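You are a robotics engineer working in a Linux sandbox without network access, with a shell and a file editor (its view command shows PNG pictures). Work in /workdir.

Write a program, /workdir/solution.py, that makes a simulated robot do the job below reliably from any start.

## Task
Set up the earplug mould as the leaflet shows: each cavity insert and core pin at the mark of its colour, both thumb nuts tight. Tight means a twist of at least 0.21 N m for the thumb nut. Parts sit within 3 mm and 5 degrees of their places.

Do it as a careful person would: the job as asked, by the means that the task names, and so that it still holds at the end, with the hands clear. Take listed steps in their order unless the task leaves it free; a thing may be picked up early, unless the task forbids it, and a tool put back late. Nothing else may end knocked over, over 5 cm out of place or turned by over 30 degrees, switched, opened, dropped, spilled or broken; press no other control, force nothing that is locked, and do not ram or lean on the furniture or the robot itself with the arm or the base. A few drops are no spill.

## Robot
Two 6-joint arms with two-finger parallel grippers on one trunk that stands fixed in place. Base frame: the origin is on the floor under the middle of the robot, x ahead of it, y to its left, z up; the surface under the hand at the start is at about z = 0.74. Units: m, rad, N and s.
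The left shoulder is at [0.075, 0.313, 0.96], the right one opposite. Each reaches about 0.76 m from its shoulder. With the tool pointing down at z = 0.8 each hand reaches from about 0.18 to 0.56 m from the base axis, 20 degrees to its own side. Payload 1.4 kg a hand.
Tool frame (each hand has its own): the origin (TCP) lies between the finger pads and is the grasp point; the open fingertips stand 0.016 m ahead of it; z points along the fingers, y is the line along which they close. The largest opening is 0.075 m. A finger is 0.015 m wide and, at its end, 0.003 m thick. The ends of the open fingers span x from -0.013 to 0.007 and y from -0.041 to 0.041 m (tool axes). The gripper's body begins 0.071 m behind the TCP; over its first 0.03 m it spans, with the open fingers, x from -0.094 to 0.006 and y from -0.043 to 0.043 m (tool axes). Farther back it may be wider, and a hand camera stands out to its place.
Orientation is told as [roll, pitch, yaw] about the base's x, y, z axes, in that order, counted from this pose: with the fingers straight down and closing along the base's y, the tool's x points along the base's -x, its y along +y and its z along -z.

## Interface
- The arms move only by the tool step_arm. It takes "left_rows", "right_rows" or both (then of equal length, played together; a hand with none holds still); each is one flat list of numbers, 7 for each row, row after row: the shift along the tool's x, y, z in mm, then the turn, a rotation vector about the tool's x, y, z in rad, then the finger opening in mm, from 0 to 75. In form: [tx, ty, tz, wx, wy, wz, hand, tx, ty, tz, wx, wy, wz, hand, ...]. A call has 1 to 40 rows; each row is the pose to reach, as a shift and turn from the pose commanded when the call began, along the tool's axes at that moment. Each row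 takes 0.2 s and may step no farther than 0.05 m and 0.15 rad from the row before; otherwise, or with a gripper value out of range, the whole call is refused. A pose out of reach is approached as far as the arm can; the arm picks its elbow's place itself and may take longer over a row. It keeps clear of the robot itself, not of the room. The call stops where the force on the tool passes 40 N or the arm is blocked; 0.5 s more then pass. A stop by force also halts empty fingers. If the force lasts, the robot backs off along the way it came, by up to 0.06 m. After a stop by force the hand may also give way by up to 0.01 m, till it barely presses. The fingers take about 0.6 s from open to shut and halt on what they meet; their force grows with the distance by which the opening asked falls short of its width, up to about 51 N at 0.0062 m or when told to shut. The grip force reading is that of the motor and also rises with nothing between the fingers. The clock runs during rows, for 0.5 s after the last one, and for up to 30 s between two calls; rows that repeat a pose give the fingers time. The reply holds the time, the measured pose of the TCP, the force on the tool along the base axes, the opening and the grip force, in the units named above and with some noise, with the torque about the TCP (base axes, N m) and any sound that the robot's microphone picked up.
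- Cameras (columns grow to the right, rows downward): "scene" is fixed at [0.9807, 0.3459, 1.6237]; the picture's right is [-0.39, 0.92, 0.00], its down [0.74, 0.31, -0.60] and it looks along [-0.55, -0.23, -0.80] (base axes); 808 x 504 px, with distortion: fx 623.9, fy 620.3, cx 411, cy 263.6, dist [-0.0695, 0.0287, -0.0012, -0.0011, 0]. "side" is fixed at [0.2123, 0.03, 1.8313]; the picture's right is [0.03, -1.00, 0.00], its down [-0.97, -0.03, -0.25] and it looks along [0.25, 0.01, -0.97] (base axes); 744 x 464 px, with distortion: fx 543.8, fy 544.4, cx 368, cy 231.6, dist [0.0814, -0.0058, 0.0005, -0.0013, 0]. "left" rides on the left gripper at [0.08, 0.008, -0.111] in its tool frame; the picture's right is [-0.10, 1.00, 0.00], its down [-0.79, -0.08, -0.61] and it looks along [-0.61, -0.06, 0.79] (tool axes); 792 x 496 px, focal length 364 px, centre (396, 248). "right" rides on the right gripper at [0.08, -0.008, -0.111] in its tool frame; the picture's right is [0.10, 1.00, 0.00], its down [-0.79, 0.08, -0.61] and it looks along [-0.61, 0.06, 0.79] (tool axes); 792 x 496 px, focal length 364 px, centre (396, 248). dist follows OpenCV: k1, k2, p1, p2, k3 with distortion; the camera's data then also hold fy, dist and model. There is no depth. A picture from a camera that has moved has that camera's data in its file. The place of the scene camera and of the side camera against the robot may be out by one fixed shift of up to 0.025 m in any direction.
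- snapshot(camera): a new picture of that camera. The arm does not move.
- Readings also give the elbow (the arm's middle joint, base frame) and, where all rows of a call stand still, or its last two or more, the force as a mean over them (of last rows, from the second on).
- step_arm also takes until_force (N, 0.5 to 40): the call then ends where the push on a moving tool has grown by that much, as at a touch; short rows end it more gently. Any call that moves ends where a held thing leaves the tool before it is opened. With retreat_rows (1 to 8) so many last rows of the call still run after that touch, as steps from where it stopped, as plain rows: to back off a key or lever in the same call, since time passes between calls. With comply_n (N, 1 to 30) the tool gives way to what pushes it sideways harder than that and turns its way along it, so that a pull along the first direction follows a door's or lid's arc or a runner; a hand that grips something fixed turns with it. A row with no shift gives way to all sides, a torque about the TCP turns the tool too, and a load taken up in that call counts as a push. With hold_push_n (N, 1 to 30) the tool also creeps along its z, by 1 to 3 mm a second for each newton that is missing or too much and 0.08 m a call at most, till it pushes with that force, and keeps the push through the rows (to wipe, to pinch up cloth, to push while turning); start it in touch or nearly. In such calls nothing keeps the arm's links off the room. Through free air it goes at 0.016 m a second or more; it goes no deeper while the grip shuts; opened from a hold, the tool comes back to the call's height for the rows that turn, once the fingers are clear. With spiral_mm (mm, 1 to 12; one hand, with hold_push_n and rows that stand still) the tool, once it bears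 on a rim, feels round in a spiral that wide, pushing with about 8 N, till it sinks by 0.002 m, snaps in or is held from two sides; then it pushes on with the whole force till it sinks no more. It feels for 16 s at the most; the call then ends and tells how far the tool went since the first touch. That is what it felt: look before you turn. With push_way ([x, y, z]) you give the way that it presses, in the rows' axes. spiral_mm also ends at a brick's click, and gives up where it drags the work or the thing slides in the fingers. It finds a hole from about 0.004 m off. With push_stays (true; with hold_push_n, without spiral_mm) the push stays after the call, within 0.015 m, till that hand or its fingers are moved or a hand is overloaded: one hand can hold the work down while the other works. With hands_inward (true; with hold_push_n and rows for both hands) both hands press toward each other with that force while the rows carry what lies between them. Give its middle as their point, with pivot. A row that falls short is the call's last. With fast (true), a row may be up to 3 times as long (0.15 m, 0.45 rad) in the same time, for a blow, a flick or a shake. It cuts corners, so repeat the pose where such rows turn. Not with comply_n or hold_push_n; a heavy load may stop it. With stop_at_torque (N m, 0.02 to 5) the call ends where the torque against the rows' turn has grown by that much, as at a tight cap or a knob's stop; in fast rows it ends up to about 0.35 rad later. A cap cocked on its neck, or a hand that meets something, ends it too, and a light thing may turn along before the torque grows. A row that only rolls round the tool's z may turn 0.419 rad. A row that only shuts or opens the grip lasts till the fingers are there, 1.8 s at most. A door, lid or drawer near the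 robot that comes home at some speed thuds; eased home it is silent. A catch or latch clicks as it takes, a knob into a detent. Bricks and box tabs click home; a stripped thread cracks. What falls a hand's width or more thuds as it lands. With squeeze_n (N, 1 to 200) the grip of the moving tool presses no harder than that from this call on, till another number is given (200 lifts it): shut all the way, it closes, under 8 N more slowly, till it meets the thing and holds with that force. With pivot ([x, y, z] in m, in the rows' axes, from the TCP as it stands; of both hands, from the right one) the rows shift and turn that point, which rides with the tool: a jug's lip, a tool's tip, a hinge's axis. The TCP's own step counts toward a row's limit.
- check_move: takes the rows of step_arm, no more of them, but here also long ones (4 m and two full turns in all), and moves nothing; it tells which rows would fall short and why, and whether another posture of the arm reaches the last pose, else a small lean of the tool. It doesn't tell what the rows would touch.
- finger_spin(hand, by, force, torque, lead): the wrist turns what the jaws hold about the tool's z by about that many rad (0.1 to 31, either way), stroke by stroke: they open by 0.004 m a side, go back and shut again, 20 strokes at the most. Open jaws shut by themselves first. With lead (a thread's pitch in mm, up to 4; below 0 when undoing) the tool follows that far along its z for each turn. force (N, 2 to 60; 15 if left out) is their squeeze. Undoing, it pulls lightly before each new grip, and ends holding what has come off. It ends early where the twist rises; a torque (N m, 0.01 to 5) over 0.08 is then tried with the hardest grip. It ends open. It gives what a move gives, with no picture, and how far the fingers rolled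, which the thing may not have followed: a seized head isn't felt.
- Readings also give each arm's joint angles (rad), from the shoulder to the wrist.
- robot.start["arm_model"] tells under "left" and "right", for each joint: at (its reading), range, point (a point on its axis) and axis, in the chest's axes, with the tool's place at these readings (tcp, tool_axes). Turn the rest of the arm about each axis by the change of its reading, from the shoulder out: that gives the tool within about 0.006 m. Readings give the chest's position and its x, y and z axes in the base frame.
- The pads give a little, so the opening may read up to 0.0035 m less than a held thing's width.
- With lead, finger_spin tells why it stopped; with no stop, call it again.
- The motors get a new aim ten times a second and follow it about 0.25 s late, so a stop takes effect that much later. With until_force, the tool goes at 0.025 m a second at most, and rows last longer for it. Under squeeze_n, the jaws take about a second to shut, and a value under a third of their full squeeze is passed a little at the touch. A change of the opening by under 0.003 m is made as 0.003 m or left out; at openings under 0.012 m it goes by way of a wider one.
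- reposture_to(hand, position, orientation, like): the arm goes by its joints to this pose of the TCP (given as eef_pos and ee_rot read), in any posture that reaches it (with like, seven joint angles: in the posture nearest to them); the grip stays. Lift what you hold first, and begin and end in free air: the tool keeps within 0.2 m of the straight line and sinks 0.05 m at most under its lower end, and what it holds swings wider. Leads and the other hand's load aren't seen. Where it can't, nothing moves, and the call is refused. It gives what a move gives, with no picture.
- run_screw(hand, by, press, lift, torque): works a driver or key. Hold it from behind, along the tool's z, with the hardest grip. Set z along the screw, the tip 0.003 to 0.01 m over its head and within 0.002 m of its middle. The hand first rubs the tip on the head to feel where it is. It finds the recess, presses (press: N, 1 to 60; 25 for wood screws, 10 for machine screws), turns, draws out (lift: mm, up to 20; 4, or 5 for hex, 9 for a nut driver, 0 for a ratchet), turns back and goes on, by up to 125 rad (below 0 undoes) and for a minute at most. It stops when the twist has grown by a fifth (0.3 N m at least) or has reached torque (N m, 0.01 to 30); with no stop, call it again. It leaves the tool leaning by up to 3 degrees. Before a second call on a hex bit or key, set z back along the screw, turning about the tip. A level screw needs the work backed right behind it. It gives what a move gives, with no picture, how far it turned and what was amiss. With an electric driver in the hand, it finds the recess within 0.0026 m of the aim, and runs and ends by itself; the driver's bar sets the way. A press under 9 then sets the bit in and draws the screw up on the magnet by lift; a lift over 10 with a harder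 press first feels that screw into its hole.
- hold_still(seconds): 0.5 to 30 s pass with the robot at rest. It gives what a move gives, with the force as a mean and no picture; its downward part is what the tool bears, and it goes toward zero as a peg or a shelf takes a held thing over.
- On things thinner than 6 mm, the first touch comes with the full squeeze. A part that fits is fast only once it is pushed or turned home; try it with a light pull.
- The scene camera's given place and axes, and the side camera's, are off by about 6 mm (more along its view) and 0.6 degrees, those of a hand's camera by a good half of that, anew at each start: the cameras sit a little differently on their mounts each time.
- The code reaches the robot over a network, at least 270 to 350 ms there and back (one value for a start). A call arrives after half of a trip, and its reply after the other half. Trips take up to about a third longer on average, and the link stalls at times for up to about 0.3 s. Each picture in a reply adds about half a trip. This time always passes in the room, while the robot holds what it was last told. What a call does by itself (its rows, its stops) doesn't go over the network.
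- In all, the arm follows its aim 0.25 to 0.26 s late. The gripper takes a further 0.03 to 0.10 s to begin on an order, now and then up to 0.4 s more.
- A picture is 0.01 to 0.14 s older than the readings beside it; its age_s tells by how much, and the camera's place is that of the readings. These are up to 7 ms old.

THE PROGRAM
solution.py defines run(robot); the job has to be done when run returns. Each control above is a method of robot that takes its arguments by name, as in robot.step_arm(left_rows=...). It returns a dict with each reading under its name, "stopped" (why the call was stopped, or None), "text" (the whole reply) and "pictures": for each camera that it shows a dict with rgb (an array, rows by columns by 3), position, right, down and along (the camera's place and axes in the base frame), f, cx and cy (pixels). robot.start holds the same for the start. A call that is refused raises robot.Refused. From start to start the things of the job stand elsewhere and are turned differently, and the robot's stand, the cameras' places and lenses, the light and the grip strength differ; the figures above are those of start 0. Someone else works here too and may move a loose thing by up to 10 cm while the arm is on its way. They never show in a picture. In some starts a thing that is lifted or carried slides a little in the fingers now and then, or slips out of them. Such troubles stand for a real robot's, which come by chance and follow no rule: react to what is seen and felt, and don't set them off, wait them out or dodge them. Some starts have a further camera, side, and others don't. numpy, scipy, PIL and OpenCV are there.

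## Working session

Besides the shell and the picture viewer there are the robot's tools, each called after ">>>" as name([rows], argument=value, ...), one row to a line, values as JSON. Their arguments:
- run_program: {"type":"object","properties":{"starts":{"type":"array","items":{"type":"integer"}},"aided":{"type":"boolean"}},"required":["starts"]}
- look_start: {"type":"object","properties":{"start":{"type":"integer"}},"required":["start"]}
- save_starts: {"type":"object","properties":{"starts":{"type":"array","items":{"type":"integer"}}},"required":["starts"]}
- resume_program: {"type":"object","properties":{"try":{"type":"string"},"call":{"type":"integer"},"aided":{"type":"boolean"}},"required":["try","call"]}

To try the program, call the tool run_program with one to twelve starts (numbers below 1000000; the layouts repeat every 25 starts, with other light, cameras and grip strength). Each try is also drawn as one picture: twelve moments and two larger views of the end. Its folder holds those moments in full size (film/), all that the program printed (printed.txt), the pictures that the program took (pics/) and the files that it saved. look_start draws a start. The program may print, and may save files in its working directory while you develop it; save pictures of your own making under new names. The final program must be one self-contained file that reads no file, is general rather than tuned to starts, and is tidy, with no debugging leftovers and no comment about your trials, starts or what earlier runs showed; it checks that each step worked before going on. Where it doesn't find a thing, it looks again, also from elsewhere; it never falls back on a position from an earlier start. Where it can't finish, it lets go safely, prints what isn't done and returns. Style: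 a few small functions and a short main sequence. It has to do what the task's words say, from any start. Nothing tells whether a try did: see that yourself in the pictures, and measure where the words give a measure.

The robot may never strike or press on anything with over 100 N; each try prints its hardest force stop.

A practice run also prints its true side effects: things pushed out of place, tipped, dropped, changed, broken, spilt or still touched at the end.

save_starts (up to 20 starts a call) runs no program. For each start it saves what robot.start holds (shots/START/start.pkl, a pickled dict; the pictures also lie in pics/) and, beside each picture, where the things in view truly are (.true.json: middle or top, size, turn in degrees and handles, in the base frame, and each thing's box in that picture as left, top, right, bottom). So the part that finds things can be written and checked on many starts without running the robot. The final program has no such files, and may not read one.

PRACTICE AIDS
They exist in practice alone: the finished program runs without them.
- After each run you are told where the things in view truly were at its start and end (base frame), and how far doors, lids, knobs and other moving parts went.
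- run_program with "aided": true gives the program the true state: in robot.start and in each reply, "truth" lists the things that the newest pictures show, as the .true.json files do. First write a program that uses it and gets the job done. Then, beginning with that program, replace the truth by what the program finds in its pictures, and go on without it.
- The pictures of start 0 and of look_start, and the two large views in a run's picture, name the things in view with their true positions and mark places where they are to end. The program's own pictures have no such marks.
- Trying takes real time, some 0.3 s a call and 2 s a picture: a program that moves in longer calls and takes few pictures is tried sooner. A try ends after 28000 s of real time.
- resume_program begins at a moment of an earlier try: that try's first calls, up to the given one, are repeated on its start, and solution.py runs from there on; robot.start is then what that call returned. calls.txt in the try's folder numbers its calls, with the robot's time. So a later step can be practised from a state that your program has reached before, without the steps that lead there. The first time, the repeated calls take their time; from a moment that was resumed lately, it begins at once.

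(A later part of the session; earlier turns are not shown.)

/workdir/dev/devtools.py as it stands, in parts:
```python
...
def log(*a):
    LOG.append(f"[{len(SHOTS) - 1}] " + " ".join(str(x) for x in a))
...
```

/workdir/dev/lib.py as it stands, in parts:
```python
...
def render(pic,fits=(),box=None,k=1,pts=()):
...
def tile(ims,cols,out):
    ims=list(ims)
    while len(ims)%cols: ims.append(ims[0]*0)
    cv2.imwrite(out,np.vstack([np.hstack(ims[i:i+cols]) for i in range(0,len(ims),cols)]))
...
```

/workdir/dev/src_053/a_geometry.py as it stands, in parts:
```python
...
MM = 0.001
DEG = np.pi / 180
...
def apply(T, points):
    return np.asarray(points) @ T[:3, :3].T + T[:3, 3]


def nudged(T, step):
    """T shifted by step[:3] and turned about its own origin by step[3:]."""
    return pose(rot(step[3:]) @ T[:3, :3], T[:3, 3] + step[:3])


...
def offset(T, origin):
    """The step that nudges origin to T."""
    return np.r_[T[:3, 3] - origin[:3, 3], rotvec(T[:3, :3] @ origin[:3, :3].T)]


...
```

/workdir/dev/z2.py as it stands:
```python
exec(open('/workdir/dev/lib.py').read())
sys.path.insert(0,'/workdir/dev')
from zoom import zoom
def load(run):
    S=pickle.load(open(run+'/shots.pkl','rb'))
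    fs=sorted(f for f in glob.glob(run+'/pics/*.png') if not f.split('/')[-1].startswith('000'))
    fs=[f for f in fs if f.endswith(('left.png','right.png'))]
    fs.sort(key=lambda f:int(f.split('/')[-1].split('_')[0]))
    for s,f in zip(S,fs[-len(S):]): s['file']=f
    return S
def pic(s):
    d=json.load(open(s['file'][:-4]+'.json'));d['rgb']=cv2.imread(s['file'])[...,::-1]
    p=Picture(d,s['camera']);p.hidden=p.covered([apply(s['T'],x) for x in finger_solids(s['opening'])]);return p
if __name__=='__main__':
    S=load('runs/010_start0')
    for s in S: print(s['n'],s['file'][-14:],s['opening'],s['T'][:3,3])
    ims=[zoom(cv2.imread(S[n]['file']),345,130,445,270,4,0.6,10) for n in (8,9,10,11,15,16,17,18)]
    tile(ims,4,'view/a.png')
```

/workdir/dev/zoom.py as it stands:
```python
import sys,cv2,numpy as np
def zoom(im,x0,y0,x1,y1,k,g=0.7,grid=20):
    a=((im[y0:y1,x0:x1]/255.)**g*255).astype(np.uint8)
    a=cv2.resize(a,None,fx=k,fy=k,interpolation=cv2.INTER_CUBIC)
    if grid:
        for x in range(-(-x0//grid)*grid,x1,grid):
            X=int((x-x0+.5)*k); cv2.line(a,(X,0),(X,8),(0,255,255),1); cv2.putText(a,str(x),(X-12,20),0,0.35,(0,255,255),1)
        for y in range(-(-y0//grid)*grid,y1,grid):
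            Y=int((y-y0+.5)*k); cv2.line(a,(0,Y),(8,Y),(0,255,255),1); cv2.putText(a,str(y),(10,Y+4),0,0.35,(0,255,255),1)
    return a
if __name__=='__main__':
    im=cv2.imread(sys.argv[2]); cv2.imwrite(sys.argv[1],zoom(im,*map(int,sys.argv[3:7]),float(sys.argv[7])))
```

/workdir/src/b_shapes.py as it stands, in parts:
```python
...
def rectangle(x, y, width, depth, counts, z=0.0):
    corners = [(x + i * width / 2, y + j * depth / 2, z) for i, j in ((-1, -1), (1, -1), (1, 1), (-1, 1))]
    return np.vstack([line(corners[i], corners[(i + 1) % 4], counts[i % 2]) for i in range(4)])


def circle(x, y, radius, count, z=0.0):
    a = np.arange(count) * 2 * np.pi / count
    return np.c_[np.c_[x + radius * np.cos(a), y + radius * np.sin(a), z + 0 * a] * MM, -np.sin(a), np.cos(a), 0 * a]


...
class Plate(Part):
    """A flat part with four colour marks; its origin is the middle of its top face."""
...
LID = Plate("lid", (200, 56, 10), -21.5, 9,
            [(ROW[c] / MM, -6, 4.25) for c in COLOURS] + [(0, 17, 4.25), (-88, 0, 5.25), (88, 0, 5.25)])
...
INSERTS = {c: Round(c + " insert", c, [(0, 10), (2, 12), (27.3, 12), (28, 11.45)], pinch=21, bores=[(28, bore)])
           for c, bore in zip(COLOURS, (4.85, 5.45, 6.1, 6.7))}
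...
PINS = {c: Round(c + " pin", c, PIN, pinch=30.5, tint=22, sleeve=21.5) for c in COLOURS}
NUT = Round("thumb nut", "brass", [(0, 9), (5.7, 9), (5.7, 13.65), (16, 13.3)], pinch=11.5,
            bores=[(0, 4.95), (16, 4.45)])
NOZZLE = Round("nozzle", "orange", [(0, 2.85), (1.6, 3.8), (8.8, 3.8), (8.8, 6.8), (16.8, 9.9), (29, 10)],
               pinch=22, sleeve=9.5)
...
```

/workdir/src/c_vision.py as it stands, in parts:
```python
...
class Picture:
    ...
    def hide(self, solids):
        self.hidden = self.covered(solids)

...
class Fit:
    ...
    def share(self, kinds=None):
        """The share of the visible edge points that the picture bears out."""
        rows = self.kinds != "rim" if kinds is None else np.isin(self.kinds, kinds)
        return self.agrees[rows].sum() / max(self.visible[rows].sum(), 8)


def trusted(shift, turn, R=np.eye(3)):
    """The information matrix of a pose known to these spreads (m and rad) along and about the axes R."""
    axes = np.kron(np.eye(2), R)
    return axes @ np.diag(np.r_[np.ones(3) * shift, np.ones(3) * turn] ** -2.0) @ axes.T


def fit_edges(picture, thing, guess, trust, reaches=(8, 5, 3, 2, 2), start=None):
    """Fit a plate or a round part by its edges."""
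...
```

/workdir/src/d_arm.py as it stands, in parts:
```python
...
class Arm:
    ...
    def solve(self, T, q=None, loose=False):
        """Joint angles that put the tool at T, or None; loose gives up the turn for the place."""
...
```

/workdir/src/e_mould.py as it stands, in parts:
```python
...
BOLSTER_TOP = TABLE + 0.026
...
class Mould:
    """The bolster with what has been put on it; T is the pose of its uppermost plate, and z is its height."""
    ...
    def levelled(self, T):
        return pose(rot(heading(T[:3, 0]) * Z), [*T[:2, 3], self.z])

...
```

View /workdir/view/a.png

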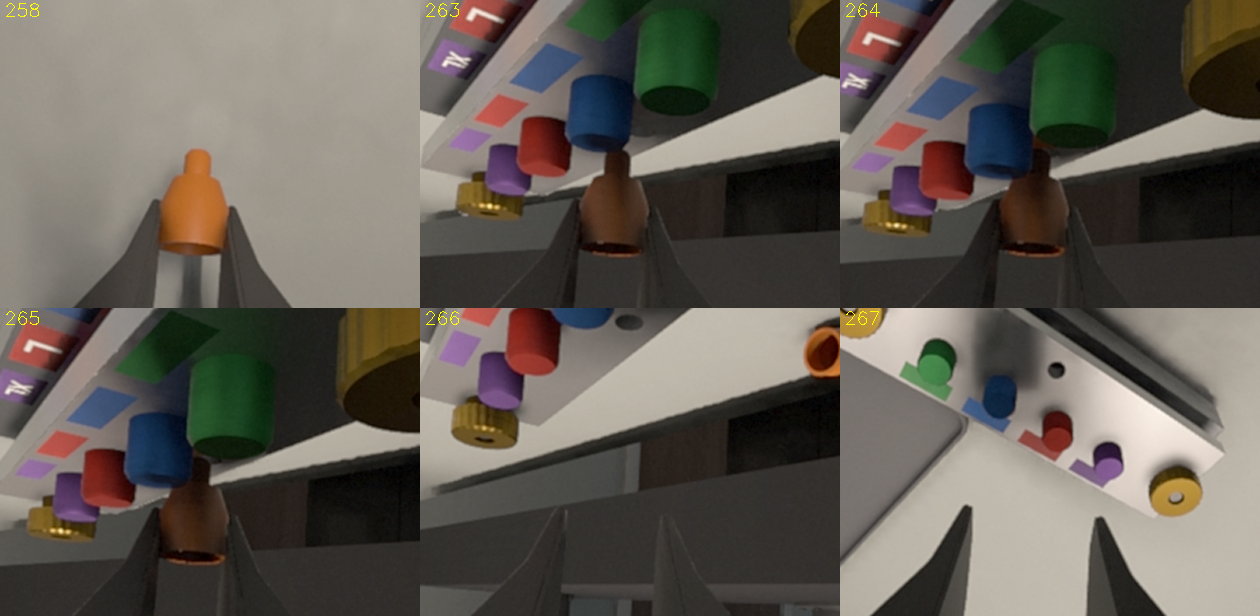

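```bash
cd /workdir; cat > /tmp/ov.py <<'E'
__name__='x'
exec(open('/workdir/dev/z2.py').read())
S=load('runs/054_start97'); ims=[]
for n in (261,262,263,264,265,266):
    s=S[n]; P=pic(s); M=S[min(n+1,266)]['mould'][0]
    pts=[apply(M,circle(0,17,4.25,24)[:,:3]),apply(M,rectangle(0,0,200,56,(60,16))[:,:3])]
    if n<266: pts.append(apply(s['T']@S[n+1]['grasp'],NOZZLE.rings[:,:3]))
    P.rgb=P.rgb**.7
    ims.append(render(P,box=(330,110,450,250) if n<266 else (340,40,460,180),k=3,pts=pts))
tile(ims,3,'view/a.png')
E
python3 /tmp/ov.py
```

```text
(no output)
```

View /workdir/view/a.png

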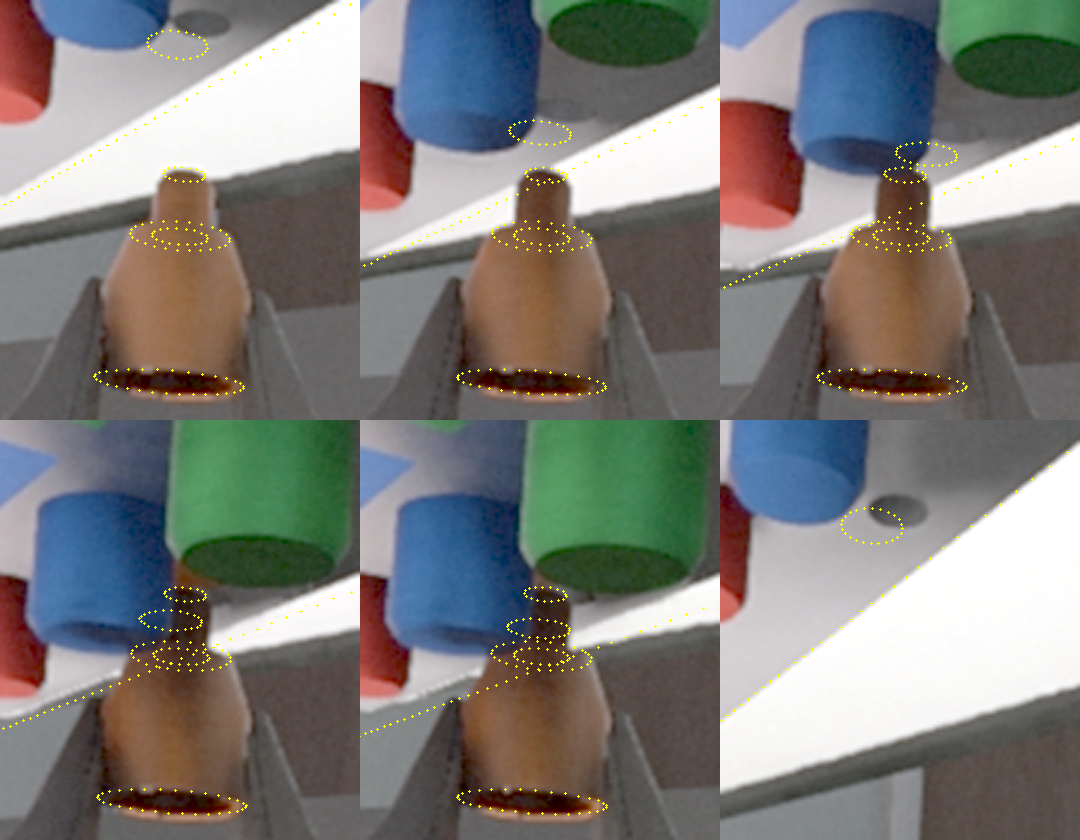

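```bash
cd /workdir; grep "^\[26[0-6]\].*track" runs/054_start97/log.txt | cut -c1-120; python3 - <<'E'
import glob,re,collections,numpy as np
st=collections.defaultdict(list); lost=collections.Counter()
for run in sorted(glob.glob('runs/04[568]_*')+glob.glob('runs/05[34]_*')):
    L=open(run+'/log.txt').read().split('\n')
    for i,l in enumerate(L):
        m=re.search(r'STEP (\w+) (.*) call',l)
        if m: cur=(m.group(2).split() or ['-'])[-1]
        if 'lost track' in l: lost[run[5:],cur]+=1
        if '  at [' in l and 'lost' not in L[i-1]:
            s,n=L[i-1].split()[-2:]; st[cur].append((float(s),int(n),run[5:],l[:6]))
for k,v in st.items():
    a=np.array([x[:2] for x in v]); print(k,len(v),'share',np.percentile(a[:,0],[0,1,5,50]).round(2),'n',np.percentile(a[:,1],[0,1,5,50]))
print(lost); print(sorted(sum(st.values(),[]))[:22])
E
```

```text
[261]    track [-1.23  0.36 -0.68  0.34 -0.2   0.13] 0.3 85
[261]    track [-1.59 -0.26 -1.42  0.21 -0.21  0.35] 0.41 107
[261] lost track
[262]    track [-1.45  0.3  -1.14 -0.15 -0.32  0.16] 0.34 106
[262]    track [-2.22 -0.83 -3.01 -0.78 -1.15  0.67] 0.44 143
[262] lost track
[263]    track [-0.89  0.29 -0.29  0.1  -0.18  0.02] 0.24 66
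[263]    track [-1.89 -0.83 -2.22 -0.34 -1.14  0.3 ] 0.41 127
[263] lost track
[264]    track [-0.79  0.07 -0.61 -0.11 -0.11  0.09] 0.22 59
[264]    track [-1.73 -0.69 -1.7  -0.27 -0.77  0.21] 0.32 100
[264] lost track
[265]    track [-0.14 -0.14  0.06 -0.28  0.19  0.43] 0.22 69
[265]    track [-0.41  0.45 -0.04  0.9   0.28 -0.17] 0.23 71
[265] lost track
[266]    track [-0.05  0.2   0.07 -0.05 -0.07 -0.05] 0.18 46
[266]    track [-3.01 -1.51 -3.05 -0.88 -0.42  1.09] 0.91 161
insert 737 share [0.52 0.6  0.76 0.9 ] n [ 97. 117. 136. 174.]
lid 44 share [0.55 0.65 0.8  0.91] n [105.   121.77 146.5  178.5 ]
nut 360 share [0.52 0.87 0.91 0.99] n [ 67.   106.95 120.   157.  ]
pin 716 share [0.51 0.54 0.8  0.91] n [ 79.    94.15 122.   185.  ]
nozzle 185 share [0.63 0.67 0.76 0.86] n [ 97.   100.52 114.2  217.  ]
Counter({('054_start97', 'nozzle'): 5, ('053_start66', 'pin'): 3, ('054_start83', 'insert'): 3, ('046_start46', 'nozzle'): 1})
[(0.51, 86, '054_start83', '[166] '), (0.51, 92, '054_start83', '[180] '), (0.52, 67, '048_start55', '[126] '), (0.52, 89, '046_start44', '[168] '), (0.52, 110, '046_start45', '[62]  '), (0.53, 79, '054_start91', '[216] '), (0.53, 89, '053_start68', '[191] '), (0.53, 92, '053_start68', '[192] '), (0.53, 109, '045_start36', '[202] '), (0.53, 120, '054_start90', '[61]  '), (0.54, 130, '054_start90', '[212] '), (0.55, 85, '053_start66', '[160] '), (0.55, 105, '053_start70', '[86]  '), (0.55, 115, '045_start36', '[49]  '), (0.55, 116, '045_start40', '[45]  '), (0.57, 131, '053_start65', '[61]  '), (0.57, 172, '045_start40', '[149] '), (0.58, 95, '053_start68', '[193] '), (0.59, 138, '053_start65', '[63]  '), (0.59, 139, '053_start65', '[64]  '), (0.59, 153, '054_start83', '[204] '), (0.6, 97, '054_start82', '[40]  ')]
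```

```bash
cd /workdir; cat > dev/trk.py <<'E'
__name__='x'
exec(open('/workdir/dev/z2.py').read())
import re
PARTS={p.name:p for p in [*INSERTS.values(),*PINS.values(),NUT,NOZZLE,LID]}
for run in sorted(glob.glob('runs/04[568]_*')+glob.glob('runs/05[34]_*')):
    L=open(run+'/log.txt').read().split('\n'); S=None
    for i,l in enumerate(L):
        if '  at [' in l and ('lost' in L[i-1] or float(L[i-1].split()[-2])<0.62):
            S=S or load(run); n=int(l[1:l.index(']')]); s=S[n]; P=pic(s); part=PARTS[s['held']]
            P.hide([apply(s['T']@S[n+1]['grasp'],part.body)])
            m=Mould(); m.T,d,m.trust=s['mould']; m.plate=Plate.__new__(Plate); m.plate.__dict__.update(d); m.z=BOLSTER_TOP+(0.026 if m.plate.name=='lid' else 0)
            anchor = trusted(np.array([1, 1, 2 * MM]), np.array([0.7 * DEG, 0.7 * DEG, 1]))
            guess = nudged(m.T, np.linalg.solve(m.trust + anchor, anchor @ offset(m.levelled(m.T), m.T)))
            out=[]
            for trust,reaches in (m.trust+anchor,(4,3,2,2)),(m.trust+anchor,(10,6,4,2,2)),(trusted(3*MM,1*DEG)+anchor,(10,6,4,2,2)),(trusted(3*MM,1*DEG)+anchor,(16,12,8,5,3,2,2)):
                f=fit_edges(P,m.plate,guess,trust,reaches); out.append('%.2f %s'%(f.share(),(offset(f.T,m.T)[:3]*1000).round(1)))
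            print(run[5:8],run[-2:],n,part.name[-4:],' | '.join(out).replace('  ',' '))
E
python3 dev/trk.py
```

```text
045 36 49 sert 0.55 [-1.1 -0.6 0.1] | 0.89 [-2.4 -2.5 -0.7] | 0.90 [-2.5 -2.7 -1. ] | 0.90 [-2.5 -2.7 -1. ]
045 36 202  pin 0.53 [-0.6 -0.4 -0.2] | 0.93 [-1.9 -1.6 0.7] | 0.93 [-1.9 -1.7 0.6] | 0.93 [-1.9 -1.7 0.6]
045 40 45 sert 0.55 [-0.8 -0.5 0.4] | 0.96 [-1.7 -2. -0.1] | 0.96 [-1.7 -2. -0.2] | 0.96 [-1.7 -2. -0.2]
045 40 149  pin 0.57 [ 0. -0.5 -0.9] | 0.94 [-2.4 -2.  0.4] | 0.94 [-2.5 -1.9 0.6] | 0.94 [-2.5 -1.9 0.6]
046 44 168  pin 0.52 [-0.1 0.2 0.9] | 0.91 [-0.6 -1.8 1.3] | 0.89 [-0.6 -2.  1.2] | 0.89 [-0.6 -1.9 1.2]
046 45 62 sert 0.52 [-1.8 -0.8 -0.6] | 0.93 [-2.7 -0.9 -0.7] | 0.93 [-2.7 -1. -0.8] | 0.92 [-2.7 -1. -0.8]
046 46 217 zzle 0.33 [-0.3 -0.1 0.1] | 0.48 [0.8 0.5 3.1] | 0.55 [0.7 0.4 3.3] | 0.83 [-0.3 -1.2 4.6]
046 54 48 sert 0.61 [-1.7 0.  0.7] | 0.71 [-2.3 -0.7 -0.5] | 0.73 [-2.4 -0.8 -0.7] | 0.76 [-2.5 -0.8 -0.7]
048 55 126  nut 0.52 [-0.3 0.7 -0.2] | 1.00 [-0.4 2.1 0.6] | 1.00 [-0.5 2.2 0.8] | 1.00 [-0.5 2.2 0.8]
053 65 61 sert 0.57 [-1.1 -0.4 -1. ] | 0.94 [-3. -0.7 -1.3] | 0.96 [-3. -0.9 -1.6] | 0.96 [-3. -0.9 -1.6]
053 65 62 sert 0.61 [-0.6 0.1 1.1] | 0.92 [-1.9 -0.5 0.5] | 0.91 [-1.9 -0.5 0.5] | 0.90 [-1.9 -0.5 0.5]
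053 65 63 sert 0.59 [-0.3 0.4 0.2] | 0.92 [-1.5 -0.3 -0.5] | 0.92 [-1.4 -0.3 -0.6] | 0.92 [-1.4 -0.4 -0.6]
053 65 64 sert 0.59 [-0.6 0.3 -0.2] | 0.88 [-1.7 -0.6 -1. ] | 0.85 [-1.7 -0.9 -1.4] | 0.90 [-1.7 -0.8 -1.4]
053 66 157  pin 0.19 [ 0.1 -0.8 0.3] | 0.17 [-1.4 -0.4 1. ] | 0.94 [-5.1 -0.3 0.1] | 0.96 [-5.1 -0.3 0.1]
053 66 158  pin 0.07 [-0.2 0.1 -0.1] | 0.18 [-1.4 -0.6 1.4] | 0.21 [-2.4 -0.4 1.8] | 0.97 [-4.9 -0.7 0.4]
053 66 159  pin 0.07 [-0.4 0.1 -0.3] | 0.25 [-1.6 -0.7 0.9] | 0.74 [-4.8 -0.7 0.9] | 0.96 [-4.8 -0.7 0.8]
053 66 160  pin 0.14 [-0. -0.7 0.1] | 0.55 [-3.7 0.3 1.3] | 0.62 [-4.8 -0.2 0.2] | 0.97 [-5. -0.2 -0. ]
053 68 191  pin 0.53 [-1.1 0.9 0.8] | 0.91 [-1.7 -0.3 1.6] | 0.92 [-1.8 -0.1 1.8] | 0.92 [-1.8 -0.1 1.8]
053 68 192  pin 0.53 [0. 0.3 0. ] | 0.94 [-0.9 -1.2 1.1] | 0.93 [-0.9 -1.2 1.1] | 0.94 [-0.9 -1.2 1.1]
053 68 193  pin 0.58 [-0.1 0.4 0.4] | 0.94 [-0.8 -1.1 1.1] | 0.94 [-0.9 -1.1 1.1] | 0.94 [-0.8 -1.1 1.1]
053 70 86 lid 0.55 [-0.8 1.1 1.5] | 0.90 [-1.5 1.5 1.8] | 0.91 [-1.4 1.5 2. ] | 0.91 [-1.4 1.5 1.9]
054 82 40 sert 0.60 [-1.8 -1.3 -0. ] | 0.93 [-2.2 -1.8 -0.2] | 0.95 [-2.2 -1.9 -0.5] | 0.95 [-2.2 -1.9 -0.5]
054 83 32 sert 0.32 [-0.4 0.1 -0.4] | 0.41 [-2.4 0.6 0.6] | 0.45 [-2.5 0.3 0.4] | 0.79 [-3.7 -1.7 1.7]
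054 83 33 sert 0.30 [-0.6 -0. -0.2] | 0.44 [-2.9 0.1 0.4] | 0.50 [-2.7 -0.1 -0. ] | 0.78 [-3.9 -1.3 1.7]
054 83 34 sert 0.25 [-0.  0.1 -0.6] | 0.45 [-2.4 -0.2 0.3] | 0.47 [-2.4 -0.7 -0. ] | 0.76 [-3.4 -1.4 1.8]
054 83 166  pin 0.51 [-1.1 0.5 0.5] | 0.93 [-1.5 -1.8 0.8] | 0.95 [-1.8 -1.9 0.4] | 0.95 [-1.8 -1.9 0.4]
054 83 180  pin 0.51 [-0.3 -0.2 0.8] | 0.95 [-1.8 -2.3 2.9] | 0.94 [-1.8 -2.2 3.1] | 0.95 [-1.8 -2.2 3.1]
054 83 204  pin 0.59 [-2.5 -0.8 0.7] | 0.74 [-2.7 -1.  0.8] | 0.74 [-2.9 -0.9 0.9] | 0.76 [-2.9 -0.9 1. ]
054 90 61 sert 0.53 [-1.5 -0.3 0.4] | 0.88 [-2.2 -0.9 -0.2] | 0.85 [-2.3 -0.9 -0.3] | 0.85 [-2.3 -0.9 -0.4]
054 90 212  pin 0.47 [ 0.5 -0. -0.8] | 0.54 [-0.1 -0.9 -1.1] | 0.55 [-1.2 -2. -0.9] | 0.58 [-0.9 -0.8 -1. ]
054 91 216  pin 0.53 [ 0.3 0.4 -0.3] | 0.68 [ 0.2 0. -0.4] | 0.50 [-0.3 0.1 -0.8] | 0.75 [-0.6 -2. -0.7]
054 97 261 zzle 0.30 [-1.2 0.4 -0.7] | 0.41 [-1.6 -0.3 -1.4] | 0.38 [-2.2 1. -2.2] | 0.88 [-2.2 -2. -3.4]
054 97 262 zzle 0.34 [-1.4 0.3 -1.1] | 0.44 [-2.2 -0.8 -3. ] | 0.63 [-2.6 -1. -3.5] | 0.79 [-2.6 -1.7 -3.6]
054 97 263 zzle 0.24 [-0.9 0.3 -0.3] | 0.41 [-1.9 -0.8 -2.2] | 0.43 [-1.9 -0.9 -2.4] | 0.77 [-2.8 -2.2 -3.6]
054 97 264 zzle 0.22 [-0.8 0.1 -0.6] | 0.32 [-1.7 -0.7 -1.7] | 0.37 [-1.5 -0.9 -1.8] | 0.78 [-3. -2.1 -3.6]
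054 97 265 zzle 0.22 [-0.1 -0.1 0.1] | 0.23 [-0.4 0.4 -0. ] | 0.20 [-0.  1.4 0.1] | 0.24 [-0.8 0.5 -1.6]
```

```bash
cd /workdir; ls; wc -l src/*.py; cat dev/build.sh; cat dev/ed.py
```

```text
dev
exp
pics
runs
shots
solution.py
src
start0
view
   80 src/a_geometry.py
  160 src/b_shapes.py
  298 src/c_vision.py
  317 src/d_arm.py
  116 src/e_mould.py
  115 src/f_tow.py
  395 src/g_parts.py
   86 src/h_lid.py
   83 src/i_nuts.py
   43 src/z_main.py
 1693 total
#!/bin/bash
# build.sh [experiment.py]
cd /workdir
cat src/*.py > solution.py
if [ -n "$1" ]; then cat dev/devtools.py "$1" >> solution.py; fi
python3 -c "import ast;ast.parse(open('/workdir/solution.py').read())"
def sub(f, a, b):
    f='/workdir/src/'+f if '/' not in f else f
    s=open(f).read(); assert s.count(a)==1, (f, s.count(a), a); open(f,'w').write(s.replace(a,b))
def between(f, a, b, new):
    f='/workdir/src/'+f if '/' not in f else f
    s=open(f).read(); i=s.index(a); j=s.index(b,i) if b else len(s); open(f,'w').write(s[:i]+new+s[j:])
```

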